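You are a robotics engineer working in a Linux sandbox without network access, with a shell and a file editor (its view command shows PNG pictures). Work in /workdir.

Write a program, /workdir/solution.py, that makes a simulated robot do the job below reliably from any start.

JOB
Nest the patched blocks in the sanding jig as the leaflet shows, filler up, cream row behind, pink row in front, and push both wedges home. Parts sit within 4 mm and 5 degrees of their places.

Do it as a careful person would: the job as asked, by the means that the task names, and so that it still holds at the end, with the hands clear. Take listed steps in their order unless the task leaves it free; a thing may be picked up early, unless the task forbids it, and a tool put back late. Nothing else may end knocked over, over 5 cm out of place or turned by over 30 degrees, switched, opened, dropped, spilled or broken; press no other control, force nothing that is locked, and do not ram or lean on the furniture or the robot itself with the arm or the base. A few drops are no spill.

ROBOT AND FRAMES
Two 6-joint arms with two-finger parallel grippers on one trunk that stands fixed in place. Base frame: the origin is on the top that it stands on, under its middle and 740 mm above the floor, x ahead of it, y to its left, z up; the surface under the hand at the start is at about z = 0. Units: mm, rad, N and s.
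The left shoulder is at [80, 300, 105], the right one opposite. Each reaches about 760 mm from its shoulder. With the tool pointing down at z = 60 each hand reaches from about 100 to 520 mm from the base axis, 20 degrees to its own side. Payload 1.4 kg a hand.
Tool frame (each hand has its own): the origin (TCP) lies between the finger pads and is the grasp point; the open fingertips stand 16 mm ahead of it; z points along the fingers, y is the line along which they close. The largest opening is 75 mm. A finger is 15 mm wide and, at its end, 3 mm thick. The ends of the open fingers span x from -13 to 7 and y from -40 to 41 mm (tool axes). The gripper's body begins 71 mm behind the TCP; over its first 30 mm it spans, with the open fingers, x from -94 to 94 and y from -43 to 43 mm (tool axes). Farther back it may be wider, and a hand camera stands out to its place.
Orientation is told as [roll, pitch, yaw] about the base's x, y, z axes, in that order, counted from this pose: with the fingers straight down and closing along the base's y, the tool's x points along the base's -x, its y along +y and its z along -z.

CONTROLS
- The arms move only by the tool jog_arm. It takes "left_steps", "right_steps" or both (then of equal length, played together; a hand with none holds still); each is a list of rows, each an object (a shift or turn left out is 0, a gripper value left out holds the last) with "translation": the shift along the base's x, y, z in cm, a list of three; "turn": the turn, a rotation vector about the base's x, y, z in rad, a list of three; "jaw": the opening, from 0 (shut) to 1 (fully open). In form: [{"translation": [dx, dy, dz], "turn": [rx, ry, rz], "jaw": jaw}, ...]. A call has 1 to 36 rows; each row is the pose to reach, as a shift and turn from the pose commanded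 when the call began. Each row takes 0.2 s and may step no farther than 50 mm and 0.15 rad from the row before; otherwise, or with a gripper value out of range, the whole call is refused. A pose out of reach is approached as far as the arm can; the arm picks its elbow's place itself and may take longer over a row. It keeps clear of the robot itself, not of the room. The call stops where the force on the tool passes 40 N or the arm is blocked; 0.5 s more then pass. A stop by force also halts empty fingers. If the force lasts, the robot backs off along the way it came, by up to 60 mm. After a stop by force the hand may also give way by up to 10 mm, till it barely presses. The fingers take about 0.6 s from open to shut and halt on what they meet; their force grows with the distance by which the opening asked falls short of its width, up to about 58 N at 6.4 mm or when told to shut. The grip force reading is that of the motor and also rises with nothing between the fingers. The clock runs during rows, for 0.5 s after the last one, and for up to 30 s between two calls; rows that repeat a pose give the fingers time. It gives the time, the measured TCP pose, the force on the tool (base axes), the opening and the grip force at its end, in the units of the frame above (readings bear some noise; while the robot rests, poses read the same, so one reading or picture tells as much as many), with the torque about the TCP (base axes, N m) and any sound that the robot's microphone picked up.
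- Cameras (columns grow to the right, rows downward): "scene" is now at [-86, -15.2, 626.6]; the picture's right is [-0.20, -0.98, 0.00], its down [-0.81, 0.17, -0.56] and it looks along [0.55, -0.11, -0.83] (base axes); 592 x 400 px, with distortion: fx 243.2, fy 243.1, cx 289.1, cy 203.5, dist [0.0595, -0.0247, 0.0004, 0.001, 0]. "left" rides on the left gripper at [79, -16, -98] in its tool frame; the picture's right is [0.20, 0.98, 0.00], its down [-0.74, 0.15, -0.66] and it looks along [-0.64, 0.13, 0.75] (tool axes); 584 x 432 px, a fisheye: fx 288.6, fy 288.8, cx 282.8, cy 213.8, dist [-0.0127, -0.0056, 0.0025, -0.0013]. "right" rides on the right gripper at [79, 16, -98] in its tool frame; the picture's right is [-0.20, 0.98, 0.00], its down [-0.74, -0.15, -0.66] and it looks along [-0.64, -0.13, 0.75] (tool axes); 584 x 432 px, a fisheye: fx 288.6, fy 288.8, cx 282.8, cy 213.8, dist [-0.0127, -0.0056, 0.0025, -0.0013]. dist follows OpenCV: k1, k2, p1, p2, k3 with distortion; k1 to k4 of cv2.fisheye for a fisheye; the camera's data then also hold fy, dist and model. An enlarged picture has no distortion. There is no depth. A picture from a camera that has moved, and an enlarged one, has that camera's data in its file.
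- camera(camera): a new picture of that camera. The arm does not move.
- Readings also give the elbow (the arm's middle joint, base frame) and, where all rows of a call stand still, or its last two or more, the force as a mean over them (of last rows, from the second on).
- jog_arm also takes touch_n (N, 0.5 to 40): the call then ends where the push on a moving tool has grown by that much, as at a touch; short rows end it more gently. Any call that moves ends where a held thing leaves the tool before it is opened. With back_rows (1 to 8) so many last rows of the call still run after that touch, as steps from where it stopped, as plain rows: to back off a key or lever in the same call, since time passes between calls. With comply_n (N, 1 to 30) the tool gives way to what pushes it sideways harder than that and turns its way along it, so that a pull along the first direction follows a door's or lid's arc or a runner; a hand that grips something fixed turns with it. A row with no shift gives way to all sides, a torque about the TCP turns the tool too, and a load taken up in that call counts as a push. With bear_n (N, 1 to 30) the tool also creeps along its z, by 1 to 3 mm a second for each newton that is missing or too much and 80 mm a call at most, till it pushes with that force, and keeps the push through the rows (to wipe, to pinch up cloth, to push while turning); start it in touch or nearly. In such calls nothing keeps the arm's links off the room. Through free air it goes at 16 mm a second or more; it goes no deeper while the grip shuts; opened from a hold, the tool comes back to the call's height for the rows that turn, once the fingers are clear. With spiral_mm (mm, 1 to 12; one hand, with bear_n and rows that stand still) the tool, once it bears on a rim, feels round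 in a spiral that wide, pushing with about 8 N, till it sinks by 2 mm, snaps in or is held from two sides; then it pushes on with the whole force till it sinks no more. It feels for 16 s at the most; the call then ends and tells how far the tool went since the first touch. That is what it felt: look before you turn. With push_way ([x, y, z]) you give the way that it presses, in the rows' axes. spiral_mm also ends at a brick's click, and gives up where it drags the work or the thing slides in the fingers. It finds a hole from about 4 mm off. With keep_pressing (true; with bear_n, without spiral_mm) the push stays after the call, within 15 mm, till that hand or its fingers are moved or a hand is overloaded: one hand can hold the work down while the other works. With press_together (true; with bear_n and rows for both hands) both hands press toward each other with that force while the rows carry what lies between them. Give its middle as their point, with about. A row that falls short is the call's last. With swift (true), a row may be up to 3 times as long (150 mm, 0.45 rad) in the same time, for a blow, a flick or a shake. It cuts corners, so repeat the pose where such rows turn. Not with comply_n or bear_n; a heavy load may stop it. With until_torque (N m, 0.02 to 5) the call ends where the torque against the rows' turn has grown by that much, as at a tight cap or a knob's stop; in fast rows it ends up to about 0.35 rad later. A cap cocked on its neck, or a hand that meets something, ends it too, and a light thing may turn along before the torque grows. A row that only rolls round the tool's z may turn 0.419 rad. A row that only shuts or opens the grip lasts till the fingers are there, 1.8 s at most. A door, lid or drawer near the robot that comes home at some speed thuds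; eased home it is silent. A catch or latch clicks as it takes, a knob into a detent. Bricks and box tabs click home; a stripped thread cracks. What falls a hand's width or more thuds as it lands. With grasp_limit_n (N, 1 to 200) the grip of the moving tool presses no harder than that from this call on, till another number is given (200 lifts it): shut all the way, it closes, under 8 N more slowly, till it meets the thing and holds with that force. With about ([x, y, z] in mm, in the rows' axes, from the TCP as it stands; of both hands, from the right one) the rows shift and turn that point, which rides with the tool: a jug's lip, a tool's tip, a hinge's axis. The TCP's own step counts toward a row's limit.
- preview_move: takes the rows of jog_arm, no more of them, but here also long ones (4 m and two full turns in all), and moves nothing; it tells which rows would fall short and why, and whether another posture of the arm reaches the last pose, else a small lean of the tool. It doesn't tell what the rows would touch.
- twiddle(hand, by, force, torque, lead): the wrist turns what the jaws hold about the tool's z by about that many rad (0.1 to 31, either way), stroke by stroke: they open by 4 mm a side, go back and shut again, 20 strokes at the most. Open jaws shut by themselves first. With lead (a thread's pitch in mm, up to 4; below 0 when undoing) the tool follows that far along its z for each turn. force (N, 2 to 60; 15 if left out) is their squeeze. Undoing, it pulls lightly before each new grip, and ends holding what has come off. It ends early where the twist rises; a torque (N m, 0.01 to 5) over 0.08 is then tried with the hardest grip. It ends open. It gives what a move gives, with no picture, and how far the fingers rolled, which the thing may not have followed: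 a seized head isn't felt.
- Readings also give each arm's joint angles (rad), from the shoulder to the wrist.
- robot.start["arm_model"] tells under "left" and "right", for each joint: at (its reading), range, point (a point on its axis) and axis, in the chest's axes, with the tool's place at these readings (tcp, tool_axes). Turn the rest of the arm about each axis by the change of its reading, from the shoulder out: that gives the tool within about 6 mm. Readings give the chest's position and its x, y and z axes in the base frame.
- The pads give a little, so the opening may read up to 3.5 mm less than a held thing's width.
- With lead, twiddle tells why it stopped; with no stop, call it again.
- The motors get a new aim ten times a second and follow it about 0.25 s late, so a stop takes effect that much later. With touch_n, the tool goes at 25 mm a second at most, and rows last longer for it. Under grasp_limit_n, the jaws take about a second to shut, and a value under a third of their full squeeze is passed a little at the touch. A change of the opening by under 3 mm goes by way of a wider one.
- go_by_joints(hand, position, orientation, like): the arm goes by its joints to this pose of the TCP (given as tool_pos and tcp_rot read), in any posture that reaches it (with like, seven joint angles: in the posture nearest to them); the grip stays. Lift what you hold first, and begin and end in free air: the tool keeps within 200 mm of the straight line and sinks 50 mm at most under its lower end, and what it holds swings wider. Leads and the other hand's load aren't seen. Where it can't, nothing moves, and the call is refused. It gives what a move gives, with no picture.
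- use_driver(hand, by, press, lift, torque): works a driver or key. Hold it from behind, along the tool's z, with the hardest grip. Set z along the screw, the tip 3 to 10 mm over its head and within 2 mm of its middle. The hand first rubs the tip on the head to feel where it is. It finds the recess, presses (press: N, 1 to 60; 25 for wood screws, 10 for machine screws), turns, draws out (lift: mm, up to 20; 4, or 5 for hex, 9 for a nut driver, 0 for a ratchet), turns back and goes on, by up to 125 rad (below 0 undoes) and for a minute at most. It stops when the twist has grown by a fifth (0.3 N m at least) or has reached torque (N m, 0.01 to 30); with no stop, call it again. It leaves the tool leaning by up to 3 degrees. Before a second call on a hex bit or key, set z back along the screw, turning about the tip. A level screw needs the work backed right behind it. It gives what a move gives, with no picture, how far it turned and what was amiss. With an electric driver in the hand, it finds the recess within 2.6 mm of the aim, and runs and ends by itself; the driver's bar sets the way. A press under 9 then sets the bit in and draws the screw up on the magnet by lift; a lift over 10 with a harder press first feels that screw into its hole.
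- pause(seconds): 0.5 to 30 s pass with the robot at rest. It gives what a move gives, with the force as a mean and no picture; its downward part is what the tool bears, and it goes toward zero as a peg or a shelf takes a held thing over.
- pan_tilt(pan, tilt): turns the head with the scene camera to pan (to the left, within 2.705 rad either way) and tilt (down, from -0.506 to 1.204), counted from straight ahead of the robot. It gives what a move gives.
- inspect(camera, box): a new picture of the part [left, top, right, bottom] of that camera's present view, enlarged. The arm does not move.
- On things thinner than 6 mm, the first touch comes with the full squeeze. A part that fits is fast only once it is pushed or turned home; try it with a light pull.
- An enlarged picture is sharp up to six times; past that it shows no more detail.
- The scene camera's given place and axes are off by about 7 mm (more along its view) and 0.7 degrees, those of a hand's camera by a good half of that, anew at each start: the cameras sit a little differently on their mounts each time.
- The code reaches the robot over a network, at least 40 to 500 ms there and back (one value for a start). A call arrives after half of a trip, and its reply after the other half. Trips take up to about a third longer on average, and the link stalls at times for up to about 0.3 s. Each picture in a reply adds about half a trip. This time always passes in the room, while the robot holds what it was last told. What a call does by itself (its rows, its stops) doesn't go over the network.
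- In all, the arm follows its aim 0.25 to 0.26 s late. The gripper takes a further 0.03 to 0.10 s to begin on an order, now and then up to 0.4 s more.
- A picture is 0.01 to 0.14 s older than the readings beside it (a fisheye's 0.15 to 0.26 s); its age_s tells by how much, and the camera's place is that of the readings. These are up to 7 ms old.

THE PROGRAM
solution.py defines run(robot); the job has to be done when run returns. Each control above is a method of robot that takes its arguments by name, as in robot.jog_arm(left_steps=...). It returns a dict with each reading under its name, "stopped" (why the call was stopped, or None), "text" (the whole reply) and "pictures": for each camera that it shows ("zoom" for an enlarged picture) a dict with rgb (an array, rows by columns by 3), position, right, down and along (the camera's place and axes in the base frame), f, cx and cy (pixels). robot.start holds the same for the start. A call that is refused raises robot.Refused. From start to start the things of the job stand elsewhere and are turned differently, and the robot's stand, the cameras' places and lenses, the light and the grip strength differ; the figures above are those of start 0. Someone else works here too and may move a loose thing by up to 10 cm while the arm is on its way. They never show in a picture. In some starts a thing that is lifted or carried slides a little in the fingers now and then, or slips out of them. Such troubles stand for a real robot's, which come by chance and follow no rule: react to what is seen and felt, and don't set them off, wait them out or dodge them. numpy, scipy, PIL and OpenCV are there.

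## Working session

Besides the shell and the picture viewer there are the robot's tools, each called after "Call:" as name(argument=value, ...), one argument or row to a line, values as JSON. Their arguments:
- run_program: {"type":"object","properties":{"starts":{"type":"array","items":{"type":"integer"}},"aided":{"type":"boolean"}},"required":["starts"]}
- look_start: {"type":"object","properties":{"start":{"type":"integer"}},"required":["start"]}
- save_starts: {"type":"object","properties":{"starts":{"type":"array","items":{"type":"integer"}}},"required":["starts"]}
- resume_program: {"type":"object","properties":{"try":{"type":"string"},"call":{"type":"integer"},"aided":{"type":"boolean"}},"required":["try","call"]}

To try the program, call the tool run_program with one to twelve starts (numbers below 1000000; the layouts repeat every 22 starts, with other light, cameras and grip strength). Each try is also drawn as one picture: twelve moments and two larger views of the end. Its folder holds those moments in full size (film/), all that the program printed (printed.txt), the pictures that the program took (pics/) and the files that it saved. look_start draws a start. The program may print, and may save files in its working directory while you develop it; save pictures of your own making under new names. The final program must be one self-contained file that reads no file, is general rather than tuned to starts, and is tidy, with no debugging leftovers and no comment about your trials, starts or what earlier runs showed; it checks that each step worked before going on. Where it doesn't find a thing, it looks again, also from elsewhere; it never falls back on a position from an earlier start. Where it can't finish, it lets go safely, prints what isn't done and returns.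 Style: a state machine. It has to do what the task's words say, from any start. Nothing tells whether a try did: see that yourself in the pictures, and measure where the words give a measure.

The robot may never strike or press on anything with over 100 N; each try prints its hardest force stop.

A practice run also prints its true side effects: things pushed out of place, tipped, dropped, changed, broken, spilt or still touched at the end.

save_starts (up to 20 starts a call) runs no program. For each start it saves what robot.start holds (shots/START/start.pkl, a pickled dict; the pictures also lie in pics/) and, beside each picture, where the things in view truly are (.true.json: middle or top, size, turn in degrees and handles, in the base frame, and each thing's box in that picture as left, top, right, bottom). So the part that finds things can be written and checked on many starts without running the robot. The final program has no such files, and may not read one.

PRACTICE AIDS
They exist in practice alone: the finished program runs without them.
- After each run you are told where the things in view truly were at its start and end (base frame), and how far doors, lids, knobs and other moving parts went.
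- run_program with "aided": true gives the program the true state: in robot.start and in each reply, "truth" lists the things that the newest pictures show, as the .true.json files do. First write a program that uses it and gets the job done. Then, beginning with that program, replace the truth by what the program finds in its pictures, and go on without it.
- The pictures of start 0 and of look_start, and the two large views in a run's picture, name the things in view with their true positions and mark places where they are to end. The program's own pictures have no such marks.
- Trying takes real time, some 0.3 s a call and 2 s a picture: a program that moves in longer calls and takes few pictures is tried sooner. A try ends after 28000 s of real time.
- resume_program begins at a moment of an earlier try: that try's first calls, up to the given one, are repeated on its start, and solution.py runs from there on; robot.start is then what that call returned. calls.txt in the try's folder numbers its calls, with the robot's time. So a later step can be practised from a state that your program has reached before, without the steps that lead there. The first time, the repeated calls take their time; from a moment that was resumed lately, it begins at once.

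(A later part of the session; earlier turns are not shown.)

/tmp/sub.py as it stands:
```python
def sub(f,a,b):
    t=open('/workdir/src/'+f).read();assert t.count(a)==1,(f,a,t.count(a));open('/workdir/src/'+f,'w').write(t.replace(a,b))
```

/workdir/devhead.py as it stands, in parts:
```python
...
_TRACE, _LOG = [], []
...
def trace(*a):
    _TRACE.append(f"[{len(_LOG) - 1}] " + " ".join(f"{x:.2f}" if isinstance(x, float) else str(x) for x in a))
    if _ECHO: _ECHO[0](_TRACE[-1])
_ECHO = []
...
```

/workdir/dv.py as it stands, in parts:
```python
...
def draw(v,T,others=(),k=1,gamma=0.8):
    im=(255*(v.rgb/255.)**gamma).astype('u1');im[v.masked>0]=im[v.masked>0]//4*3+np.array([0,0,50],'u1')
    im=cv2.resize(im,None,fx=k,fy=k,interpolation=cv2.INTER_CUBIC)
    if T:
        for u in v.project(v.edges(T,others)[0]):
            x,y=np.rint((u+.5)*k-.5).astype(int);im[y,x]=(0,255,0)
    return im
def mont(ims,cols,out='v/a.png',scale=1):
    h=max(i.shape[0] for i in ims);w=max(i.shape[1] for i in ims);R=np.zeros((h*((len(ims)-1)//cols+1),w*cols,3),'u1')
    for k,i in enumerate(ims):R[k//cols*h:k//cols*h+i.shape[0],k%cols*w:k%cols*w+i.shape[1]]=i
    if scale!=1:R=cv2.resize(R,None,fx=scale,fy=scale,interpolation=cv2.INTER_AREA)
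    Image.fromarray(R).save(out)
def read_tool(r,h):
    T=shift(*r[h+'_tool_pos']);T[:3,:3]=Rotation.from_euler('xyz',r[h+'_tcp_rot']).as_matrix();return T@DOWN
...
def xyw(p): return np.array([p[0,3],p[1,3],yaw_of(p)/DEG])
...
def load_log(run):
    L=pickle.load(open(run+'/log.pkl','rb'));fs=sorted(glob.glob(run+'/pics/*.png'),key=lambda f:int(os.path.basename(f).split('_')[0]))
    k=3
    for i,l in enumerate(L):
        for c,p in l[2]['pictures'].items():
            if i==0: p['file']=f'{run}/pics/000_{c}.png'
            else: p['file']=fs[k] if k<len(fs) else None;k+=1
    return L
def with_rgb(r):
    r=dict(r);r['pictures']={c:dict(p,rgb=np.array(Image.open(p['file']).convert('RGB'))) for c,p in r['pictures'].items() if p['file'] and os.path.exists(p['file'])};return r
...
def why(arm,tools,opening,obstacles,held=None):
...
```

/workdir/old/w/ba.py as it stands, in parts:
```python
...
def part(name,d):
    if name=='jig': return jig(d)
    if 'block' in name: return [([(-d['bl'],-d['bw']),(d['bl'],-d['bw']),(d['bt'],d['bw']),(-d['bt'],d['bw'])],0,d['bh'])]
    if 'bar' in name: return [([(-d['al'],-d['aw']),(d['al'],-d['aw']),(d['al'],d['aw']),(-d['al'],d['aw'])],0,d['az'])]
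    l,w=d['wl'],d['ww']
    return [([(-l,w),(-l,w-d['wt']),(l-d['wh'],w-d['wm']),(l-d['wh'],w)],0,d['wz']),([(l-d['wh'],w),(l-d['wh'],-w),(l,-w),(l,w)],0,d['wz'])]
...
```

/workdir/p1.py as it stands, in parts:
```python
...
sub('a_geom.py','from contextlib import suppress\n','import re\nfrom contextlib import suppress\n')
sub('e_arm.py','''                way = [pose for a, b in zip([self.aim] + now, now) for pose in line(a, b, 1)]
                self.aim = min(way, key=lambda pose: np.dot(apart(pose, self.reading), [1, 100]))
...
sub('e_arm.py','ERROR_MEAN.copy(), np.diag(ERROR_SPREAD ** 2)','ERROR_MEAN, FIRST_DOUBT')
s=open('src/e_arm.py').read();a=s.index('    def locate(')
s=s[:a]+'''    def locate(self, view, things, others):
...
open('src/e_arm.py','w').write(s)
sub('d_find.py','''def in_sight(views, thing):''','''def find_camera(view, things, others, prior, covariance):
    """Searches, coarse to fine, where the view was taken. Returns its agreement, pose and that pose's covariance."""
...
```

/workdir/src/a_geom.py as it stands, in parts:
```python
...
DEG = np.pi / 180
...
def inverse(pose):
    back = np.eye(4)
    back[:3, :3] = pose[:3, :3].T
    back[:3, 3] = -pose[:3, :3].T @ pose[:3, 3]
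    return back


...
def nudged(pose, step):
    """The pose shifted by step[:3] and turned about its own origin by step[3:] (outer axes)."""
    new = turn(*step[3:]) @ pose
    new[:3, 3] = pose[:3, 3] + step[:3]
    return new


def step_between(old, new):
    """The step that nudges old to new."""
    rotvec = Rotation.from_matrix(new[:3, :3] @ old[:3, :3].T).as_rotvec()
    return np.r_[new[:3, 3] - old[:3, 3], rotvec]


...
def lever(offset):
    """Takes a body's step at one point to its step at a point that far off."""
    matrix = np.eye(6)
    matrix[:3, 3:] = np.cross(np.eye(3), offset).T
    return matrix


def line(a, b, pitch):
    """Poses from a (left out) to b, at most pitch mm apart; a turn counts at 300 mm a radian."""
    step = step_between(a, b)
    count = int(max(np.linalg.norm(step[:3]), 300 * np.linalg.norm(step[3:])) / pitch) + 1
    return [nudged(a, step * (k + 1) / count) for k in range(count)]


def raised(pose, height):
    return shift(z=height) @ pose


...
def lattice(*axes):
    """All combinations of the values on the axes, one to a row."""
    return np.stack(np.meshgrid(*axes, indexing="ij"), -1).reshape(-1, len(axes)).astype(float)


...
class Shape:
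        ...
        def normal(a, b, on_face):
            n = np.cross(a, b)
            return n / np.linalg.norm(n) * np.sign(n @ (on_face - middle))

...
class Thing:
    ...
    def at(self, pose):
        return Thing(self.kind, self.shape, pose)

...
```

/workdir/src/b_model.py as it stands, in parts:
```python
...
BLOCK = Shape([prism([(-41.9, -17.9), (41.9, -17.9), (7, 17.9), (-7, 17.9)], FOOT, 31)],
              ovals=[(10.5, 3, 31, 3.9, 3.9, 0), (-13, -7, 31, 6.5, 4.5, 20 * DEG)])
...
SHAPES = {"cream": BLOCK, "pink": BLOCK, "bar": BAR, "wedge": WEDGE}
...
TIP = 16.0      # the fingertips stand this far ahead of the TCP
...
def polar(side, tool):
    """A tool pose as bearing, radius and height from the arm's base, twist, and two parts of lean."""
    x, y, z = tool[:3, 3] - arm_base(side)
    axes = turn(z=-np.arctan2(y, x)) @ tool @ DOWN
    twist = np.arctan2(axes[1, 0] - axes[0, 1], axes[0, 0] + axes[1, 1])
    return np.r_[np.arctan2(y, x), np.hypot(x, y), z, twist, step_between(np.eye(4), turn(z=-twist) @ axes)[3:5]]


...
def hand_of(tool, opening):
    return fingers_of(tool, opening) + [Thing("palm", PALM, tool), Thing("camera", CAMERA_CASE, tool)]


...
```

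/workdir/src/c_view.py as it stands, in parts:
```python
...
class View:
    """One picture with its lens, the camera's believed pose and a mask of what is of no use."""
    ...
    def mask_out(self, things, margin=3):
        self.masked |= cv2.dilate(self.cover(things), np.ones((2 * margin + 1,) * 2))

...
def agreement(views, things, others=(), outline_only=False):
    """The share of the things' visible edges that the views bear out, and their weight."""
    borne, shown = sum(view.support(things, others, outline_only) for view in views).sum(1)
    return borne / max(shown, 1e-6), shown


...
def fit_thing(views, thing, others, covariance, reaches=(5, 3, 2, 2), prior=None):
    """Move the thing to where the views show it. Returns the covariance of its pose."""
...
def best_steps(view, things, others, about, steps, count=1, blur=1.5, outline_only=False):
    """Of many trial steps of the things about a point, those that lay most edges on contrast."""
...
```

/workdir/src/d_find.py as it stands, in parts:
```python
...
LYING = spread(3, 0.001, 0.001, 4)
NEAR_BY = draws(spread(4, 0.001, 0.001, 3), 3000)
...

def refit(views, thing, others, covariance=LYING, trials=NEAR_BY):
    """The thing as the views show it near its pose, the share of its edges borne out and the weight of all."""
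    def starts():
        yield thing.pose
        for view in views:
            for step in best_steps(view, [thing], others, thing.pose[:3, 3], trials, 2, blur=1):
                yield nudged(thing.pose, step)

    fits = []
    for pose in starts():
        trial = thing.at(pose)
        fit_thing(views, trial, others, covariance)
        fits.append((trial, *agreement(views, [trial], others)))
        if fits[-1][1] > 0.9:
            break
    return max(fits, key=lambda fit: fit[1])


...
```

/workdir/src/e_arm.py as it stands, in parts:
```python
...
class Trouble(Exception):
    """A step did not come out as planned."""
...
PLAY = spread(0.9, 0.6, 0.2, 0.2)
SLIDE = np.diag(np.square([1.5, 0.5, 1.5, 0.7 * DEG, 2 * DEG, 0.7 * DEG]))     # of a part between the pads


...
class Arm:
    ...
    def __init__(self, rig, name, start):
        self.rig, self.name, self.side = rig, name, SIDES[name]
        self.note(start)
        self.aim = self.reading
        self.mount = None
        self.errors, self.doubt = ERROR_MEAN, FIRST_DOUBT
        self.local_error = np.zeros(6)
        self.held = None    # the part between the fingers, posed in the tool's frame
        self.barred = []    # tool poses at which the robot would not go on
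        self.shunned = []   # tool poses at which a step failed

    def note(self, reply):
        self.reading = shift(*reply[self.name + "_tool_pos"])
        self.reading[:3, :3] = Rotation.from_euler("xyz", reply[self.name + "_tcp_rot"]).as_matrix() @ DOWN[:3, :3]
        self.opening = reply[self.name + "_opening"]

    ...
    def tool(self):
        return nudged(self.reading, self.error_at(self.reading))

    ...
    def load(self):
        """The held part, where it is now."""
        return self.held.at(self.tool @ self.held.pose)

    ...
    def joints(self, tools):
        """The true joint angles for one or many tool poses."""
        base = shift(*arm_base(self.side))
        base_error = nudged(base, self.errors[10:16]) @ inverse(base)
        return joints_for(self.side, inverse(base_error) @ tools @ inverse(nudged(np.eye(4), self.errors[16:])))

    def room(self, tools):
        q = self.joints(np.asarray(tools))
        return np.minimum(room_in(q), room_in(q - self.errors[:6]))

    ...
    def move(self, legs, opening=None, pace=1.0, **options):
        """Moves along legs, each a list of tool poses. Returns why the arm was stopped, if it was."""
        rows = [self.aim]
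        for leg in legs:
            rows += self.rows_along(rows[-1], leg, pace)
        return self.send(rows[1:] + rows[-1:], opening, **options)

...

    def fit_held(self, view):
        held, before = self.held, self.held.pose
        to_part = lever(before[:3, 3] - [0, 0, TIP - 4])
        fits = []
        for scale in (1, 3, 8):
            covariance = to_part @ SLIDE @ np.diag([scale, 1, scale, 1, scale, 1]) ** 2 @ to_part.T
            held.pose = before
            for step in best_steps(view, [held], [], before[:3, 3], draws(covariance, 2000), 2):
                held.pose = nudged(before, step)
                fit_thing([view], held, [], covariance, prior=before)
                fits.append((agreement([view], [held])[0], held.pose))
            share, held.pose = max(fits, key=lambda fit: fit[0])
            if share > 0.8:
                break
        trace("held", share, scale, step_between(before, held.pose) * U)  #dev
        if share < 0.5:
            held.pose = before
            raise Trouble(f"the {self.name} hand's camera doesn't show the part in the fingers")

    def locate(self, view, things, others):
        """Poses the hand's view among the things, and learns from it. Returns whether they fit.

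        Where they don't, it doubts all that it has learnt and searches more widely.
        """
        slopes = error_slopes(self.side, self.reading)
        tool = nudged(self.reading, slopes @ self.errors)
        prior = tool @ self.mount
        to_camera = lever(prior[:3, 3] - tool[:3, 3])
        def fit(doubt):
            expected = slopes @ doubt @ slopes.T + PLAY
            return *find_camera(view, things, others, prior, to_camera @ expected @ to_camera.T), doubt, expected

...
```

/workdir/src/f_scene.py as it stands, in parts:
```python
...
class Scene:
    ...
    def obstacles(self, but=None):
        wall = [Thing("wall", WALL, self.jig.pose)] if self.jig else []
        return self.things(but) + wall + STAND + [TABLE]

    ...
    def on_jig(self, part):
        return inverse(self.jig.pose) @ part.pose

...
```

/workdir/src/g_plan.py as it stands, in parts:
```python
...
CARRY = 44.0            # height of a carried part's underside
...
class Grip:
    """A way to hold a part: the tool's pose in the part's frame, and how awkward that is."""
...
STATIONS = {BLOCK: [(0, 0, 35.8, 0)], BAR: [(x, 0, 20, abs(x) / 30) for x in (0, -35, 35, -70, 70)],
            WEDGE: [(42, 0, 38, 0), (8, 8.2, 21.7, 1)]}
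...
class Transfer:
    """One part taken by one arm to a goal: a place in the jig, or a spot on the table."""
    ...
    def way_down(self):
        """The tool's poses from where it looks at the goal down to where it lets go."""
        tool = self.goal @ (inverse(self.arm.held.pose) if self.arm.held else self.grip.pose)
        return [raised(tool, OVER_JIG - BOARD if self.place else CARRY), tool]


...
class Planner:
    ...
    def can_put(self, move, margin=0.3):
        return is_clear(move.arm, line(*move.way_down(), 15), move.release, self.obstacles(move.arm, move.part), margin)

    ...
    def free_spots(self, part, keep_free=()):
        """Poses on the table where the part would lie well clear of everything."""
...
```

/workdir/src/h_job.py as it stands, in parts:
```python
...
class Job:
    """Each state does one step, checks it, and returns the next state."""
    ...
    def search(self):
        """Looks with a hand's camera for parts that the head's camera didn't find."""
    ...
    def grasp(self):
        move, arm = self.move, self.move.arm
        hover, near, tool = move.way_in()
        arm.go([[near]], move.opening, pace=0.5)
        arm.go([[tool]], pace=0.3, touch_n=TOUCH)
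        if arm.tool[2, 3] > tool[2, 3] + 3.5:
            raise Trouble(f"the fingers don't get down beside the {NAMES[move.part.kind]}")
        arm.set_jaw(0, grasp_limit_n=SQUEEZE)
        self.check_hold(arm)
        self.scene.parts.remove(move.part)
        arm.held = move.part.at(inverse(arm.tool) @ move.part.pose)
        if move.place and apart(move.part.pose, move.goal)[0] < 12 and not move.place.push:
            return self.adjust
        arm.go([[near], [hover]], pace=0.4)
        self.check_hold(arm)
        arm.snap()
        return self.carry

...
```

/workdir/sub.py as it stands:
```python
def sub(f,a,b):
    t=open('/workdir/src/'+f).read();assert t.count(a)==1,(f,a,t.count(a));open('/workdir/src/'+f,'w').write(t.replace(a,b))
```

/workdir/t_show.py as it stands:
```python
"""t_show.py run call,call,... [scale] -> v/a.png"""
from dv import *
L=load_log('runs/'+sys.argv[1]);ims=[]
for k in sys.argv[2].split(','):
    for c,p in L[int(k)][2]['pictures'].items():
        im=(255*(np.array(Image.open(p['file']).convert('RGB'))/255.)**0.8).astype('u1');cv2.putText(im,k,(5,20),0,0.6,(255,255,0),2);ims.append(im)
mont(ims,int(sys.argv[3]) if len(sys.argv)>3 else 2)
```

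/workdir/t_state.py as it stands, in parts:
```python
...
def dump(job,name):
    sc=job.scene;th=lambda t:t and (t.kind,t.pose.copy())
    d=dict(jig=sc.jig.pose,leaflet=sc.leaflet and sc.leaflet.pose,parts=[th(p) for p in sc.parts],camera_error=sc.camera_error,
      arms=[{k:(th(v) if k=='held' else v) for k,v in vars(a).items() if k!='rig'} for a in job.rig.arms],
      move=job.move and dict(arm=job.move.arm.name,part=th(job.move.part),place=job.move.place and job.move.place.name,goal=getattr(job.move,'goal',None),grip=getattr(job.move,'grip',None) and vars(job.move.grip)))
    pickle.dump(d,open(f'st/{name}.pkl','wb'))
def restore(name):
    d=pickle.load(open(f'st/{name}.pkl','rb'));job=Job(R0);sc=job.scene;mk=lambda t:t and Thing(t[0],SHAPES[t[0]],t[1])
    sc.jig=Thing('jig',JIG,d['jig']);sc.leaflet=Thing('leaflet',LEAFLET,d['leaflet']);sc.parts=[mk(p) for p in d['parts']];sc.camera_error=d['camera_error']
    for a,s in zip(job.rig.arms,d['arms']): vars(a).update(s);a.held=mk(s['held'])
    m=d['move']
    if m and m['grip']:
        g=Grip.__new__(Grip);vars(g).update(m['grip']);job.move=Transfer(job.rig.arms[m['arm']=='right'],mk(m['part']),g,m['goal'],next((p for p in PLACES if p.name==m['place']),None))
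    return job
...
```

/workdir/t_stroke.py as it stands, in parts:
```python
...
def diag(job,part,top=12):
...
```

```bash
cd /workdir && for n in 841 963 1141; do sed -n "$((n-5)),$((n+3))p" runs/016_start16/trace.txt | cut -c1-200| sed 's/the force on the tool changed/STOP/'; echo; done; grep -h "touch_n.*stopped" runs/016_start4/trace.txt runs/016_start3/trace.txt | cut -c1-200| sed 's/the force on the tool changed/STOP/'
```

```text
[443] locate right 0.90 985.89 [ 0.11 -1.39 -0.61  0.22 -0.1   0.03] exp [1.07 1.18 0.89] left [0.29 0.22 0.15 0.03 0.04 0.05]
[443] track cream [ -69.87 -279.29  -90.07] [ 0.11 -0.01  0.39] 0.97 120.42
[443] STATE grasp
[444] send right 5 51.80 {} None [-0.68 -1.59  3.08 -0.02  0.26 -0.26] [0.7, 0.1, 0.7] 51.80
[445] send right 5 None {'touch_n': 12.0} None [-0.48 -0.47  4.01  0.06  0.18 -0.15] [0.9, -0.6, 0.8] 51.80
[445] TROUBLE the fingers don't get down beside the cream block
[445] STATE recover
[446] send right 3 57.80 {} None [-0.04 -0.83  2.71 -0.11  0.34 -0.26] [0.0, -0.9, 0.1] 57.90
[447] send right 7 None {} None [-0.06 -0.77  1.63  0.24 -0.24 -0.11] [0.4, 0.0, -1.5] 57.90

[498] locate right 0.96 462.09 [ 0.4   0.43 -0.08 -0.01  0.11 -0.13] exp [1.  1.1 0.7] left [0.21 0.46 0.4  0.1  0.08 0.08]
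[498] track cream [-201.49 -382.12   88.56] [-0.08  0.18 -0.01] 1.00 119.62
[498] STATE grasp
[499] send right 3 51.80 {} None [-0.68  0.14  4.01  0.12  0.04 -0.12] [-0.4, 0.2, 1.4] 51.80
[500] send right 6 None {'touch_n': 12.0} None [-0.26 -0.95  3.55  0.13  0.04 -0.23] [0.6, -0.4, 1.5] 51.80
[500] TROUBLE the fingers don't get down beside the cream block
[500] STATE recover
[501] send right 3 57.80 {} None [ 0.26 -0.62  3.35  0.04  0.12 -0.35] [-1.2, -0.4, 0.8] 57.60
[502] send right 9 None {} None [-0.3   0.16  1.35 -0.   -0.    0.11] [-0.1, 0.4, -1.2] 57.60

[576] locate right 0.91 851.37 [-0.48  0.01 -0.19  0.05 -0.12 -0.02] exp [0.98 0.94 0.64] left [0.39 0.22 0.28 0.05 0.06 0.06]
[576] track pink [   4.27 -270.44   98.67] [-0.22 -0.03 -0.11] 0.99 120.70
[576] STATE grasp
[577] send right 5 51.80 {} None [ 0.12 -2.22  3.71 -0.13 -0.28 -0.46] [-0.1, -0.3, 2.0] 51.60
[578] send right 5 None {'touch_n': 12.0} None [-0.82 -2.01  3.84 -0.11 -0.16 -0.31] [0.2, 0.0, 1.2] 51.60
[578] TROUBLE the fingers don't get down beside the pink block
[578] STATE recover
[579] send right 3 57.60 {} None [-0.87 -1.21  2.34 -0.39  0.04 -0.14] [0.9, -0.2, 0.1] 57.70
[580] send right 7 None {} None [-0.15 -0.76  1.13 -0.    0.   -0.11] [0.0, -0.1, -1.3] 57.70

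[147] send right 10 None {'touch_n': 12.0} stopped in row 10 (right hand): the force on the tool change [-3.89 -0.68 10.08 -0.07  0.29 -0.23] [-3.7, -1.0, 0.7] 35.30
[150] send right 5 None {'touch_n': 12.0} stopped in row 4 (right hand): STOP [ 0.1  -1.8  11.44  0.14  0.22 -0.08] [-3.6, 0.0, -1.0] 35.30
[153] send right 5 None {'touch_n': 12.0} stopped in row 4 (right hand): STOP [ 0.22 -1.87 11.03  0.16  0.23 -0.32] [-2.4, -0.4, 0.3] 35.30
[156] send right 5 None {'touch_n': 12.0} stopped in row 4 (right hand): STOP [ 0.48 -1.45 10.14  0.08  0.54 -0.47] [-3.5, 0.0, -0.9] 35.30
[161] send right 10 None {'touch_n': 12.0} stopped in row 10 (right hand): the force on the tool change [-2.89 -1.71 10.15  0.15  0.71 -0.27] [-2.7, -0.3, -0.7] 35.30
[164] send right 5 None {'touch_n': 12.0} stopped in row 4 (right hand): STOP [-0.63 -1.72 10.42  0.44  0.73 -0.35] [-3.2, -1.0, -0.2] 35.30
[172] send left 3 None {'touch_n': 12.0} stopped in row 3 (left hand): STOP  [-2.26 -1.06  7.58 -0.88  0.45  0.18] [-0.1, 0.7, 2.1] 35.20
[243] send left 10 None {'touch_n': 12.0} stopped in row 10 (left hand): STOP [-3.04 -2.24  3.9   0.32 -0.33  0.24] [-1.1, 0.6, -1.4] 34.90
[261] send left 11 None {'touch_n': 12.0} stopped in row 4 (left hand): STOP  [ -8.73 -11.19  26.86   0.11  -0.57   0.33] [-2.7, 1.5, -1.6] 34.90
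```

```bash
cd /workdir && cat > t_a.py <<'E'
from t_state import *
for name,run,k in (('016_start9_333','016_start9',334),('016_start11_509','016_start11',510)):
    job=restore(name);move=job.move;arm=move.arm;sc=job.scene;pl=job.planner
    arm.note(pickle.load(open(f'runs/{run}/log.pkl','rb'))[k][2])
    print(name,polar(1,arm.tool),'held',step_between(inverse(move.grip.pose),arm.held.pose)*U,'load',step_between(np.eye(4),sc.on_jig(arm.load))*U)
    spots=pl.free_spots(move.part,keep_free=[move.part.at(move.goal)]);tools=spots@inverse(arm.held.pose)
    costs=np.linalg.norm(spots[:,:3,3]-arm.tool[:3,3],axis=1)+100*np.abs(arm.joints(tools)[:,5]-arm.joints(arm.tool)[5])
    costs[~(np.minimum(arm.room(tools),arm.room(raised(tools,CARRY)))>0.08)]=np.inf
    print(len(spots),np.isfinite(costs).sum())
    for n in np.argsort(costs)[:3]:
        new=Transfer(arm,move.part,move.grip,spots[n]);print(xyw(inverse(sc.jig.pose)@spots[n]),pl.can_put(new),why(arm,line(*new.way_down(),15),new.release,pl.obstacles(arm,move.part)))
    print('here',why(arm,[arm.tool],arm.opening,pl.obstacles(arm),arm.held))
E
python3 t_a.py; grep "ends\|held" runs/016_start11/trace.txt | tail -12 | cut -c1-150
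```

```text
016_start9_333 [ -0.52 454.29 109.59  -1.02   0.03  -0.43] held [-4.86 -4.2  -6.25  1.26 -0.24  0.81] load [-40.52   1.89  92.19  -0.8   -0.65  90.43]
94 40
[-315.   -0.   60.] False ['room 0.68', 'finger-table 0.6', 'finger-table 0.1', 'self 20.0']
[-315.   35.   60.] False ['room 0.59', 'finger-table 0.6', 'finger-table 0.1', 'self 20.0']
[-315.  -35.   60.] False ['room 0.79', 'finger-table 0.6', 'finger-table 0.1', 'self 20.0']
here ['room 0.40', 'self 20.0']
016_start11_509 [ -0.07 348.1   97.46   1.76   0.04   0.42] held [  5.74  -3.99 -16.56   0.02  -6.97   1.18] load [-61.72   7.02  90.29   3.39  -0.65  94.89]
50 8
[-245.    0.   90.] False ['room 0.51', 'finger-table -9.5', 'finger-table -9.8', 'self 20.0']
[-245.   35.   90.] False ['room 0.46', 'finger-table -9.5', 'finger-table -9.8', 'self 20.0']
[-245. -105.   90.] False ['room 0.30', 'finger-table -9.5', 'finger-table -9.8', 'self 20.0']
here ['room 0.24', 'self 20.0']
[472] held 0.75 8 [-0.39 -0.15  0.47 -0.05 -1.24 -0.46]
[474] ends 0.11 204.40 [ 0.35 -0.02  0.3   0.06  0.01 -0.07]
[476] held 0.76 8 [-0.05 -0.02  0.07 -0.01 -0.17 -0.06]
[478] ends 0.02 200.90 [ 0.02  0.    0.02 -0.    0.    0.  ]
[480] held 0.73 8 [ 0.05 -0.04  0.09  0.01  0.09  0.03]
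[482] ends 0.01 194.30 [-0. -0. -0. -0. -0.  0.]
[485] held 0.76 8 [-0.16  0.   -0.13 -0.   -0.32 -0.  ]
[487] ends 0.11 203.80 [ 0.45 -0.03  0.39  0.06  0.01 -0.07]
[490] held 0.77 8 [-0.11 -0.03  0.09 -0.01 -0.32 -0.12]
[505] held 1.00 3 [  3.73   0.84 -16.06   0.33  -5.21  -0.23]
[507] held 1.00 1 [ 0.08  0.06 -0.09  0.4  -1.49 -0.73]
[509] ends 0.14 135.30 [ 0.07 -0.01  0.06  0.07  0.02 -0.07]
```

```bash
cd /workdir && for r in 1 3 4 5 6 8 13 16; do echo "start $r: $(grep " ends " runs/016_start$r/trace.txt | awk '{printf "%s/%d ", $3,$4}' | cut -c1-250)"; done; grep -B3 -A12 "TROUBLE" runs/016_start3/trace.txt | grep "TROUBLE\|held\|PLAN\|SEAT" | cut -c1-170 | head -40
```

```text
start 1: 0.99/165 0.99/173 0.98/161 0.99/175 
start 3: 0.98/192 0.98/195 0.98/187 0.97/195 0.99/199 0.98/203 0.29/197 0.90/167 0.96/176 0.89/164 0.96/164 0.97/172 0.47/191 0.40/199 
start 4: 0.98/212 0.99/222 0.98/224 0.99/183 0.98/185 0.99/179 
start 5: 0.99/174 0.98/181 0.93/173 0.97/189 0.92/176 0.98/191 0.94/181 0.99/187 0.96/187 0.28/185 0.15/227 0.96/227 0.65/223 0.14/226 0.97/210 0.71/216 0.15/210 0.99/191 0.25/226 0.91/228 0.13/219 0.13/226 0.95/213 0.77/220 0.22/206 0.31/188 0.21/192 
start 6: 0.97/198 0.99/210 
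start 8: 0.98/236 0.93/234 
start 13: 0.17/208 0.24/225 0.97/152 0.98/164 0.97/166 
start 16: 0.94/115 0.84/101 0.83/106 
[269] held 0.49 8 [ 0.81  0.11  0.09 -0.13  0.8  -0.07]
[269] TROUBLE the left hand's camera doesn't show the part in the fingers
[270] PLAN None carry left pink [-146.22  239.49   97.26] [-245.  105.   90.] 51.80 [  0.02 267.46  38.95  -1.48  -0.    -0.09] [ -0.65 208.91  38.95  -0.94  -0.    -0.09
[272] held 0.56 8 [-0.29  0.14  0.48 -0.   -0.19  0.01]
[284] held 0.49 8 [-8.38 -0.08  8.54 -0.01  0.5   0.15]
[284] TROUBLE the left hand's camera doesn't show the part in the fingers
[285] PLAN None carry left pink [-249.33  104.53   95.56] [-245.   70.   90.] 51.80 [ -0.67 206.5   38.5   -0.82  -0.     0.  ] [ -0.78 232.08  38.5   -0.81  -0.     0.  
[287] held 0.49 8 [-8.49 -0.03  8.64 -0.03  0.49  0.18]
[287] TROUBLE the left hand's camera doesn't show the part in the fingers
[288] PLAN None carry left pink [-249.33  104.53   95.56] [-280.  -35.   90.] 51.80 [ -0.67 206.5   38.5   -0.82  -0.     0.  ] [ -1.12 296.43  38.5   -0.47  -0.     0.  
[290] held 0.65 8 [-1.43 -0.1   8.95  0.1   1.67 -0.03]
[382] SEAT 5 0 [ -2.88 -12.92  -3.25  -7.59  -0.13   0.18]
[383] TROUBLE the pink block 4 from the left doesn't go in
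[383] PLAN None carry left pink [-244.83  -69.37  -29.55] [-245.  -35. -120.] 51.80 [ -1.08 338.52  39.28   0.54   0.    -0.17] [ -1.01 310.43  39.28  -1.1   -0.    -0.17
[385] held 0.63 8 [ 9.61  0.09 -7.24 -0.07  8.86  0.02]
[469] send right 8 None {} stopped in row 8 (right hand): the held thing left the tool; [ 0.44  0.6  -1.83 -0.53  0.26  0.42] [2.0, 0.7, 0.8] 0.30
[469] TROUBLE the right arm was stopped: stopped in row 8 (right hand): the held thing left the tool; the commanded pose is now the measured one
[524] TROUBLE the bar is not where it was
```

```bash
cd /workdir && grep "^\[2[5-7][0-9]\]" runs/016_start3/trace.txt | grep -v track | cut -c1-170 | sed 's/the force on the tool changed/STOP/' | head -40; python3 t_show.py 016_start3 257,259,262,269,272,284 3
```

```text
[250] locate left 0.95 839.93 [ 0.64  0.67  0.2  -0.1  -0.12  0.01] exp [0.94 0.98 0.62] left [0.22 0.31 0.14 0.09 0.06 0.04]
[250] STATE choose
[250] PLAN pink block 3 from the left approach left pink [-146.2   239.72   97.18] [-74.    26.05  90.  ] 51.80 [  0.02 267.49  38.95  -1.49  -0.    -0.09] [ -0.55 395.25
[250] STATE approach
[251] send left 9 51.80 {} None [-3.6  -1.37  2.54  0.57 -0.12  0.3 ] [1.1, 0.3, 1.7] 52.00
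[252] locate left 0.95 602.50 [-0.05  0.36  0.21  0.01  0.08 -0.  ] exp [0.96 0.94 0.63] left [0.51 0.34 0.33 0.1  0.09 0.06]
[252] STATE grasp
[253] send left 5 51.80 {} None [-3.08 -1.63  1.96  0.36 -0.12  0.22] [-0.2, 0.7, 0.3] 52.00
[254] send left 5 None {'touch_n': 12.0} None [-3.94 -0.96  1.57  0.36 -0.12  0.34] [0.0, -0.3, 0.5] 52.00
[255] send left 3 0 {'grasp_limit_n': 40.0} None [-4.04 -2.26  1.17  0.35 -0.06  0.22] [-1.8, 1.1, -0.1] 35.30
[256] send left 8 None {} None [-3.15 -2.07 -0.05  0.47 -0.05  0.22] [-0.2, 0.4, -1.7] 35.30
[257] held 0.55 8 [-5.73 -0.42 11.06 -0.03 -2.31 -0.3 ]
[257] STATE carry
[258] send left 21 None {} None [-3.02 -4.6   0.21 -0.2  -0.35  0.58] [-2.7, 1.1, -1.6] 34.90
[258] STATE seat
[259] held 0.51 8 [ 0.29 -0.37 -8.93  0.12  1.37 -0.19]
[259] locate left 0.95 958.56 [-0.66 -0.63  0.33  0.03  0.05 -0.17] exp [0.94 0.94 0.62] left [0.2  0.25 0.17 0.07 0.05 0.04]
[259] entry [-4. -8.  0.] [-1.5 -2.   0. ] 3.27
[260] send left 3 None {} None [-1.66 -1.56 -0.03  0.57 -0.03  0.3 ] [2.4, -1.9, 0.3] 34.90
[261] send left 11 None {'touch_n': 12.0} stopped in row 4 (left hand): STOP  [ -8.73 -11.19  26.86   0.11  -0.57   0.33] [-2.7, 1.5, -1.6] 34.90
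[261] STATE adjust
[262] held 0.55 8 [ 7.46 -0.03  5.68  0.12 13.71 -0.41]
[262] locate left 0.95 861.66 [-0.61 -0.63  0.29  0.06  0.04 -0.18] exp [0.93 0.93 0.62] left [0.17 0.23 0.15 0.07 0.05 0.04]
[262] SEAT 1 0 [-6.58 -3.02 21.78 13.92 -0.39  0.79]
[263] send left 5 None {} None [-2.44 -1.7  -2.31 -0.12  0.    0.11] [0.9, -0.7, -1.3] 34.90
[263] STATE seat
[264] held 0.63 8 [ 0.27 -0.09 -0.38  0.09  0.03 -0.37]
[264] locate left 0.95 956.61 [ 0.67  1.15 -0.38  0.17  0.08  0.13] exp [0.93 0.93 0.62] left [0.19 0.24 0.17 0.07 0.05 0.04]
[264] entry [-4. -8.  0.] [-1.5 -2.   0. ] 3.22
[265] send left 9 None {} None [-4.17 -0.92  0.6   0.74 -0.19  0.59] [3.1, -2.1, 0.9] 34.90
[265] STATE seat
[266] held 0.57 8 [-0.32  0.14 -0.07  0.02 -1.58 -0.02]
[266] locate left 0.95 1012.81 [-0.36 -0.65 -0.32  0.02  0.11 -0.09] exp [0.93 0.95 0.61] left [0.17 0.17 0.17 0.05 0.04 0.04]
[266] entry [-4. -8.  0.] [-1.5 -1.5  0. ] 3.48
[267] send left 3 None {} None [-3.69 -3.37  1.38 -0.27 -0.46  0.04] [-0.7, 1.7, -1.4] 34.90
[268] send left 11 None {'touch_n': 12.0} None [-3.81 -2.8   1.89  0.11 -0.08  0.51] [-0.5, 0.2, 0.6] 34.90
[268] STATE adjust
[269] held 0.49 8 [ 0.81  0.11  0.09 -0.13  0.8  -0.07]
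[269] TROUBLE the left hand's camera doesn't show the part in the fingers
[269] STATE recover
```

View /workdir/v/a.png

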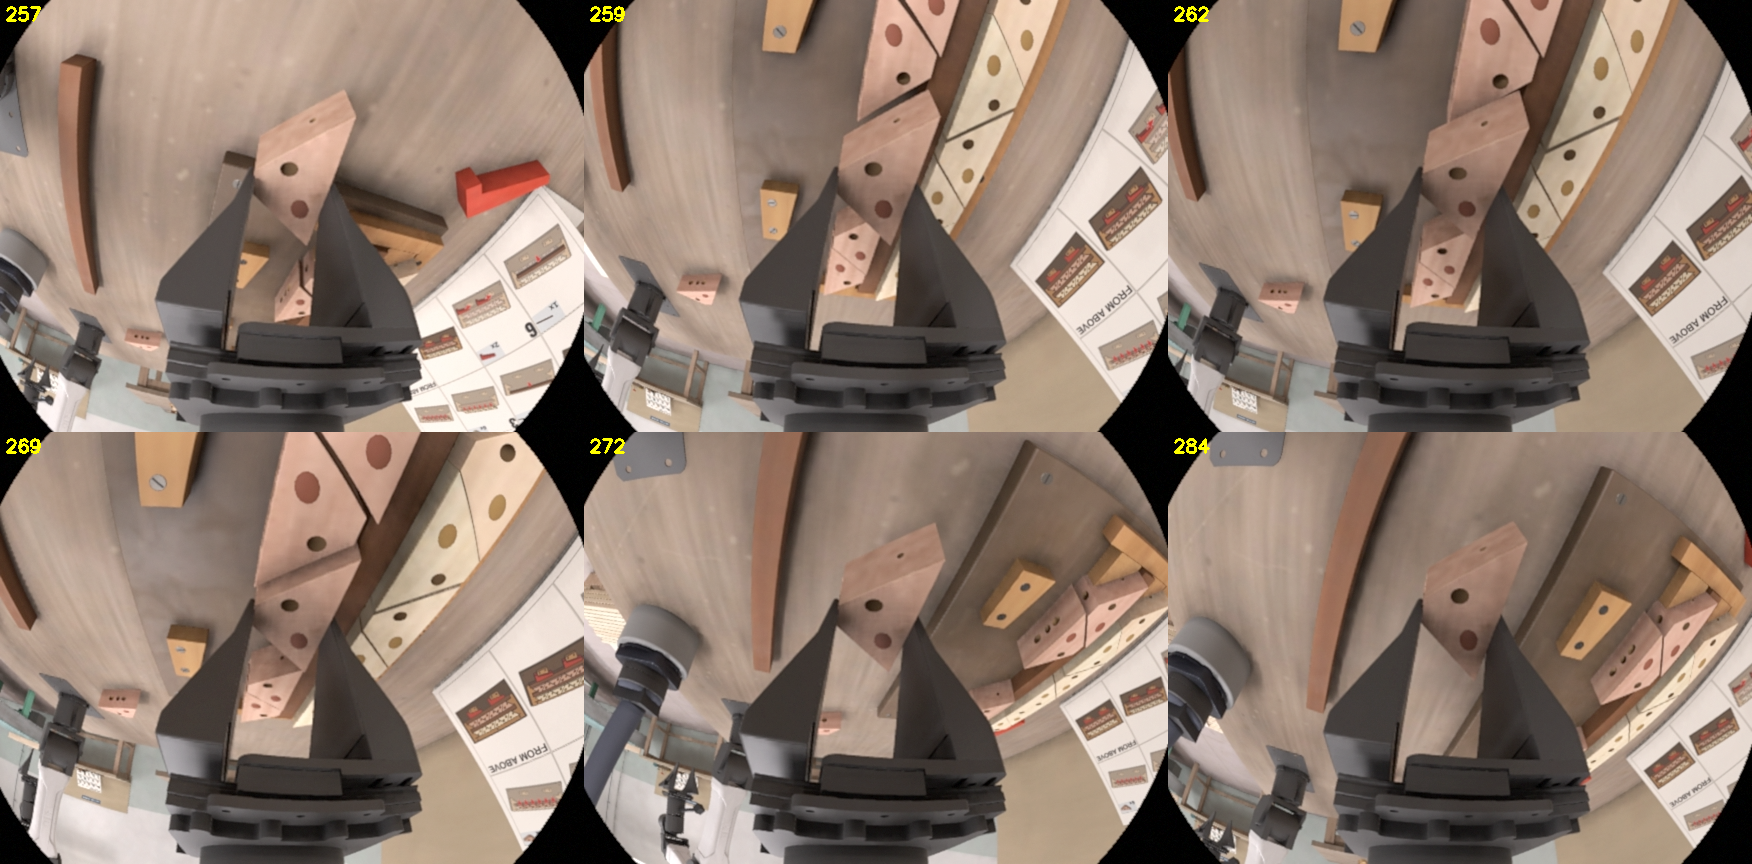

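```bash
cd /workdir && cat > t_helddump.py <<'E'
"""dumps held-part views without replay: needs mount from the trace"""
from dv import *
import re
def mount_of(run,L,h):
    m=re.search(r'\[(\d+)\] mount '+h+r' \S+ \[([^\]]+)\]',open(run+'/trace.txt').read());k=int(m[1]);r=L[k][2]
    told=inverse(read_tool(L[k-1][2],h))@View(with_rgb(r)['pictures'][h]).told
    return nudged(told,np.array([float(x) for x in m[2].split()])/U)
def held_view(run,L,k):
    r=with_rgb(L[k][2]);h=list(r['pictures'])[0];v=View(r['pictures'][h],mount_of(run,L,h))
    o=next(L[j][2][h+'_opening'] for j in range(k,0,-1) if h+'_opening' in L[j][2]);v.mask_out(hand_of(np.eye(4),o)[:3],4);return v
if __name__=='__main__':
    run='runs/016_start3';L=load_log(run);v=held_view(run,L,257);fits=[]
    for flip in (0,np.pi):
        ideal=inverse(Grip(BLOCK,(0,0,35.8,0),8.5,flip,0).pose)
        for x,z,a in lattice([-12,-6,0,6,12],[-6,0,6],[-20,-10,0,10,20]):
            t=Thing('pink',BLOCK,nudged(ideal,np.array([x,0,z,0,a*DEG,0])));fit_thing([v],t,[],np.diag(np.square([5,1,5,DEG,8*DEG,DEG])),(10,7,5,3,2,2))
            fits.append((agreement([v],[t])[0],flip,step_between(ideal,t.pose)*U,t))
    fits.sort(key=lambda f:-f[0])
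    for f in fits[:3]+fits[20:22]: print(f[:3])
    mont([draw(v,[fits[0][3]],k=2)],1)
E
python3 t_helddump.py; grep "^\[252\]" runs/016_start3/trace.txt | cut -c1-150; grep PLAN runs/016_start3/trace.txt | grep "^\[250"
```

```text
(np.float64(0.9790136411332633), 3.141592653589793, array([ 7.06, -0.12,  0.57, -0.33,  4.91, -1.03]))
(np.float64(0.9790136411332633), 3.141592653589793, array([ 7.1 , -0.14,  0.53, -0.32,  4.98, -1.06]))
(np.float64(0.9776035834266517), 3.141592653589793, array([ 6.43,  0.03,  1.23, -0.17,  4.26, -0.8 ]))
(np.float64(0.6245847176079755), 3.141592653589793, array([ 4.01,  0.59,  3.65,  0.3 ,  4.07, -0.7 ]))
(np.float64(0.5558244052643994), 3.141592653589793, array([ 2.03, -0.07,  0.38, -0.25, -2.46,  1.01]))
[252] locate left 0.95 602.50 [-0.05  0.36  0.21  0.01  0.08 -0.  ] exp [0.96 0.94 0.63] left [0.51 0.34 0.33 0.1  0.09 0.06]
[252] track pink [-146.22  239.49   97.26] [-0.02 -0.24  0.08] 1.00 105.49
[252] STATE grasp
[250] PLAN pink block 3 from the left approach left pink [-146.2   239.72   97.18] [-74.    26.05  90.  ] 51.80 [  0.02 267.49  38.95  -1.49  -0.    -0.09] [ -0.55 395.25  56.95  -1.03  -0.    -0.09]
```

```bash
cd /workdir && cat > p2.py <<'E'
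from sub import sub
sub('d_find.py','''def refit(views, thing, others, covariance=LYING, trials=NEAR_BY):
    """The thing as the views show it near its pose, the share of its edges borne out and the weight of all."""
    def starts():
        yield thing.pose
        for view in views:
            for step in best_steps(view, [thing], others, thing.pose[:3, 3], trials, 2, blur=1):
                yield nudged(thing.pose, step)

    fits = []
    for pose in starts():
        trial = thing.at(pose)
        fit_thing(views, trial, others, covariance)
        fits.append((trial, *agreement(views, [trial], others)))
        if fits[-1][1] > 0.9:
            break
    return max(fits, key=lambda fit: fit[1])
''','''def refit(views, thing, others, covariance=LYING, trials=NEAR_BY, count=2, blur=1):
    """The thing as the views show it near its pose, the share of its edges borne out and the weight of all."""
    def starts():
        yield thing.pose
        for view in views:
            for step in best_steps(view, [thing], others, thing.pose[:3, 3], trials, count, blur):
                yield nudged(thing.pose, step)

    fits = []
    for pose in starts():
        trial = thing.at(pose)
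        fit_thing(views, trial, others, covariance, (5, 3, 2, 2) if blur < 2 or not fits else (9, 7, 5, 3, 2, 2))
        fits.append((trial, *agreement(views, [trial], others)))
        if fits[-1][1] > 0.9:
            break
    return max(fits, key=lambda fit: fit[1] + 0.04 * (fit is fits[0]))
''')
sub('e_arm.py','''SLIDE = np.diag(np.square([1.5, 0.5, 1.5, 0.7 * DEG, 2 * DEG, 0.7 * DEG]))     # of a part between the pads
''','''
# How a part slides between the pads, about them and in the tool's axes: a little, and at the most.
PADS = np.array([0, 0, TIP - 4])
SLIDE = np.diag(np.square([2, 0.5, 2, 0.7 * DEG, 2.5 * DEG, 0.7 * DEG]))
SLIDES = lattice(np.arange(-16, 17, 2), [0], np.arange(-16, 17, 2), [0], np.arange(-24, 25, 2) * DEG, [0])
''')
s=open('src/e_arm.py').read();a=s.index('    def fit_held(');b=s.index('    def locate(')
s=s[:a]+'''    def fit_held(self, view):
        """Refits the held part, starting from a pose that is square between the pads."""
        slid = step_between(self.gripped, self.held.pose) * [1, 0, 1, 0, 1, 0]
        square = self.held.at(nudged(self.gripped, slid))
        to_part = lever(square.pose[:3, 3] - PADS)
        fitted, share, _ = refit([view], square, [], to_part @ SLIDE @ to_part.T, SLIDES @ to_part.T, 6, 2.5)
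        trace("held", share, step_between(self.held.pose, fitted.pose) * U, step_between(self.gripped, fitted.pose) * U)  #dev
        if share < 0.65:
            raise Trouble(f"the {self.name} hand's camera doesn't show the part in the fingers")
        self.held.pose = fitted.pose

'''+s[b:]
open('src/e_arm.py','w').write(s)
sub('e_arm.py','''        self.held = None    # the part between the fingers, posed in the tool's frame
''','''        self.held = None    # the part between the fingers, posed in the tool's frame
        self.gripped = None     # that pose as the grip was planned
''')
sub('h_job.py','''        arm.held = move.part.at(inverse(arm.tool) @ move.part.pose)
''','''        arm.held, arm.gripped = move.part.at(inverse(arm.tool) @ move.part.pose), inverse(move.grip.pose)
''')
E
python3 p2.py && cat > t_heldb.py <<'E'
from t_helddump import *
devhead._ECHO.clear()
def cases():
    out=[]
    for run in sorted(glob.glob('runs/016*')):
        L=load_log(run);T=open(run+'/trace.txt').read().split('\n');kind=None;n=0
        for t in T:
            if ' PLAN ' in t and 'approach' in t: kind=re.search(r'approach \w+ (\w+)',t)[1]
            m=re.match(r'\[(\d+)\] held',t)
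            if m:
                n+=1
                if n%9!=2 or kind=='bar': continue
                k=int(m[1]);v=held_view(run,L,k);h=list(L[k][2]['pictures'])[0]
                tool=read_tool(next(L[j][2] for j in range(k,0,-1) if h+'_opening' in L[j][2]),h);lean=np.arcsin(tool[2,0]);fits=[]
                sh=SHAPES[kind]
                for flip,st in product((0,np.pi),STATIONS[sh]):
                    ideal=inverse(Grip(sh,st,10,flip,lean).pose)
                    for x,z in lattice([-5,0,5],[-5,0,5]):
                        t=Thing(kind,sh,nudged(ideal,np.array([x,0,z,0,0,0])));fit_thing([v],t,[],np.diag(np.square([5,1,5,DEG,8*DEG,DEG])),(10,7,5,3,2,2))
                        fits.append((agreement([v],[t])[0],t.pose,ideal))
                f=max(fits,key=lambda f:f[0])
                if f[0]>0.75: out.append((run,k,kind,v,*f))
    pickle.dump(out,open('held.pkl','wb'))
if not os.path.exists('held.pkl'): cases()
C=pickle.load(open('held.pkl','rb'));print(len(C),np.sort([c[4] for c in C])[:6])
rng=np.random.default_rng(0);arm=Job(R0).rig.arms[0]
for s in (1,4,7):
    bad=lost=0;t0=time.process_time()
    for run,k,kind,v,share,pose,ideal in C:
        for rep in range(2):
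            step=lever(pose[:3,3]-PADS)@(rng.normal(size=6)*[s,0,s,0,1.3*s*DEG,0])
            arm.gripped=ideal;arm.held=Thing(kind,SHAPES[kind],nudged(pose,step))
            try:
                arm.fit_held(v);d=step_between(pose,arm.held.pose)*U
                if np.abs(d).max()>2.5: bad+=1;print(run,k,kind,share,step*U,d,devhead._TRACE[-1][:18])
            except Trouble: lost+=1;print('lost',run,k,kind,share,step*U)
    print('s',s,'bad',bad,'lost',lost,'of',2*len(C),(time.process_time()-t0)/2/len(C))
E
python3 t_heldb.py
```

```text
44 [0.76 0.8  0.84 0.85 0.86 0.9 ]
lost runs/016_start3 404 pink 0.7643540669856485 [1.37 0.   0.51 0.   0.34 0.  ]
s 1 bad 0 lost 1 of 88 0.04856577879545452
runs/016_start1 95 cream 0.8037825059101676 [-1.22  0.    2.85  0.   -1.72  0.  ] [ 4.01  0.09 -4.72  0.09  2.31  0.3 ] [-1] held 0.74 [ 5
lost runs/016_start1 95 cream 0.8037825059101676 [ 0.46  0.   -5.11  0.   -5.95  0.  ]
runs/016_start1 401 wedge 1.0 [ 0.94  0.   -4.6   0.    6.93  0.  ] [ 0.3   0.29 -3.91  0.09  5.43  0.49] [-1] held 0.98 [-0
runs/016_start1 401 wedge 1.0 [-1.73  0.    2.79  0.   -4.52  0.  ] [-0.6  -0.24  2.61 -0.09 -3.58 -0.42] [-1] held 0.96 [ 1
runs/016_start12 315 cream 1.0 [-4.02  0.   -6.08  0.    0.19  0.  ] [ 3.25 -0.38 -3.14 -0.2   2.03 -0.02] [-1] held 0.80 [ 7
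runs/016_start12 315 cream 1.0 [-1.72  0.   -4.69  0.   -8.14  0.  ] [ 6.5  -0.09 -5.07 -0.19  3.68  0.07] [-1] held 0.68 [ 8
runs/016_start16 546 cream 1.0 [4.42 0.   3.38 0.   6.18 0.  ] [ 1.75 -0.22  1.4  -0.08  4.18  0.06] [-1] held 0.97 [-2
runs/016_start3 241 pink 1.0 [-5.45  0.    2.86  0.   -2.61  0.  ] [-3.34  0.33  2.58 -0.04 -2.41 -0.18] [-1] held 0.97 [ 2
lost runs/016_start3 241 pink 1.0 [-5.24  0.   -2.96  0.   -0.15  0.  ]
runs/016_start3 369 pink 0.8364197530864205 [3.74 0.   3.9  0.   6.2  0.  ] [-7.97  0.88  8.12  0.18 -4.97 -0.1 ] [-1] held 0.84 [-1
runs/016_start3 369 pink 0.8364197530864205 [-2.26  0.   -2.07  0.   -0.63  0.  ] [-7.82  0.67  7.6   0.26 -5.66 -0.44] [-1] held 0.74 [-5
lost runs/016_start3 404 pink 0.7643540669856485 [-2.42  0.    1.4   0.   -4.69  0.  ]
runs/016_start3 404 pink 0.7643540669856485 [-2.77  0.    0.46  0.   -5.15  0.  ] [ 4.54 -0.04 -5.59  0.08  2.83 -0.35] [-1] held 0.70 [ 7
runs/016_start4 385 wedge 1.0 [-5.44  0.    1.6   0.   -5.88  0.  ] [ 0.56  0.09  1.5  -0.05 -6.33  0.09] [-1] held 0.91 [ 6
runs/016_start5 355 cream 0.8961832061068704 [-15.47   0.    -1.18   0.    -8.24   0.  ] [ 3.75  0.28 -3.13  0.11  2.98  0.18] [-1] held 0.84 [19
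runs/016_start5 355 cream 0.8961832061068704 [-3.66  0.   -3.69  0.   -1.21  0.  ] [-4.12 -0.18 -0.97  0.09 -6.8   0.15] [-1] held 0.85 [-0
s 4 bad 13 lost 3 of 88 0.08951696343181816
lost runs/016_start1 95 cream 0.8037825059101676 [-12.82   0.     5.16   0.    -9.94   0.  ]
runs/016_start1 268 pink 0.9883177570093458 [ 0.71  0.   20.61  0.   -6.98  0.  ] [-2.75  0.09  2.86 -0.11 -1.58 -0.18] [-1] held 0.85 [ -
runs/016_start12 315 cream 1.0 [-10.2    0.    -1.09   0.    -5.71   0.  ] [-2.52  0.07  1.47 -0.31 -2.59  0.2 ] [-1] held 0.97 [ 7
lost runs/016_start13 265 pink 0.9644128113879004 [10.04  0.    5.7   0.    6.93  0.  ]
runs/016_start13 265 pink 0.9644128113879004 [ 2.53  0.   12.16  0.   -4.21  0.  ] [ 2.92  0.13 -1.43  0.03  3.45  0.23] [-1] held 0.94 [  
runs/016_start16 546 cream 1.0 [10.14  0.   13.29  0.    6.73  0.  ] [-1.72 -0.11 -3.09 -0.23 -6.81  0.09] [-1] held 0.92 [-1
runs/016_start3 91 cream 1.0 [ 5.03  0.   -0.3   0.    7.46  0.  ] [ 2.85 -0.13 -1.96  0.03  2.74 -0.13] [-1] held 0.94 [-2
runs/016_start3 91 cream 1.0 [26.98  0.   -3.45  0.   21.19  0.  ] [ 2.96 -0.77 -3.93 -0.11  0.47 -0.38] [-1] held 0.92 [-2
runs/016_start3 241 pink 1.0 [ 6.24  0.   11.5   0.    3.4   0.  ] [ 3.06 -0.54 -2.52  0.15  2.24 -0.45] [-1] held 1.00 [ -
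runs/016_start3 369 pink 0.8364197530864205 [ 8.14  0.   -9.1   0.    1.81  0.  ] [-2.83  0.34  2.99  0.22 -1.73 -0.17] [-1] held 0.82 [-1
lost runs/016_start3 404 pink 0.7643540669856485 [ -9.8    0.   -15.05   0.    10.58   0.  ]
lost runs/016_start4 87 cream 0.9187096774193555 [-3.78  0.   -9.58  0.    1.01  0.  ]
runs/016_start4 385 wedge 1.0 [ 5.79  0.   -6.1   0.   -0.58  0.  ] [ 0.98  0.05  0.25  0.09 -3.71  0.07] [-1] held 0.96 [-4
runs/016_start4 385 wedge 1.0 [5.98 0.   1.19 0.   8.22 0.  ] [ 7.38  0.21 10.41  0.07 -3.5   0.17] [-1] held 0.75 [  
runs/016_start5 355 cream 0.8961832061068704 [-2.12  0.   -7.71  0.    0.75  0.  ] [-4.36 -0.21 -0.75  0.05 -6.95  0.13] [-1] held 0.83 [-2
runs/016_start8 149 cream 0.9689922480620154 [-9.61  0.   12.92  0.   -2.13  0.  ] [-2.61  0.3   2.26 -0.2  -1.87  0.24] [-1] held 0.98 [  
s 7 bad 12 lost 4 of 88 0.09979116306818181
```

```bash
cd /workdir && cat > t_a.py <<'E'
import glob,re,numpy as np
np.set_printoptions(precision=2,suppress=True,linewidth=200)
for R in sorted(glob.glob('runs/016*')):
    H=[];cur=None
    for t in open(R+'/trace.txt'):
        if ' PLAN ' in t and 'approach' in t: kind=re.search(r'approach \w+ (\w+)',t)[1];cur=[];H.append((kind,cur))
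        m=re.match(r'\[(\d+)\] held (\S+) (\d) \[([^\]]+)\]',t)
        if m: cur.append([float(m[2])]+[float(x) for x in m[4].split()])
    B=[np.array(c) for k,c in H if k in('pink','cream') and len(c)>=3 and min(x[0] for x in c)>0.8]
    if B:
        S=np.array([b[:3,1:].sum(0) for b in B]);F=np.array([b[0,1:] for b in B])
        print(R[5:],len(B),'first',np.median(F,0)[[0,2,4]],'sum3',np.median(S,0)[[0,2,4]],'sd',S.std(0)[[0,2,4]],'share',np.median([b[:,0].min() for b in B]))
E
python3 t_a.py
```

```text
016_start1 9 first [0.1  0.06 0.4 ] sum3 [ 0.2  -0.06  0.23] sd [0.4  0.28 0.22] share 0.91
016_start13 12 first [ 0.07 -0.21  0.38] sum3 [ 0.17 -0.45  0.41] sd [0.46 0.53 0.3 ] share 0.91
016_start16 9 first [ 0.05 -0.32  0.44] sum3 [ 0.21 -0.37  0.41] sd [0.73 0.33 0.43] share 0.91
016_start3 9 first [-0.42 -0.41  0.27] sum3 [-0.41 -0.47  0.34] sd [0.62 1.   0.4 ] share 0.91
016_start4 12 first [ 0.24 -0.17  0.28] sum3 [ 0.41 -0.62  0.04] sd [0.63 1.   0.46] share 0.9
016_start5 5 first [ 0.69 -1.7   0.44] sum3 [ 0.48 -1.78  0.25] sd [0.99 0.99 0.35] share 0.87
016_start6 9 first [ 0.35 -0.26  0.14] sum3 [ 0.8  -0.81  0.31] sd [0.55 0.59 0.39] share 0.89
016_start8 11 first [-0.16 -0.36  0.34] sum3 [-0.19 -0.29  0.02] sd [0.73 0.43 0.35] share 0.87
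```

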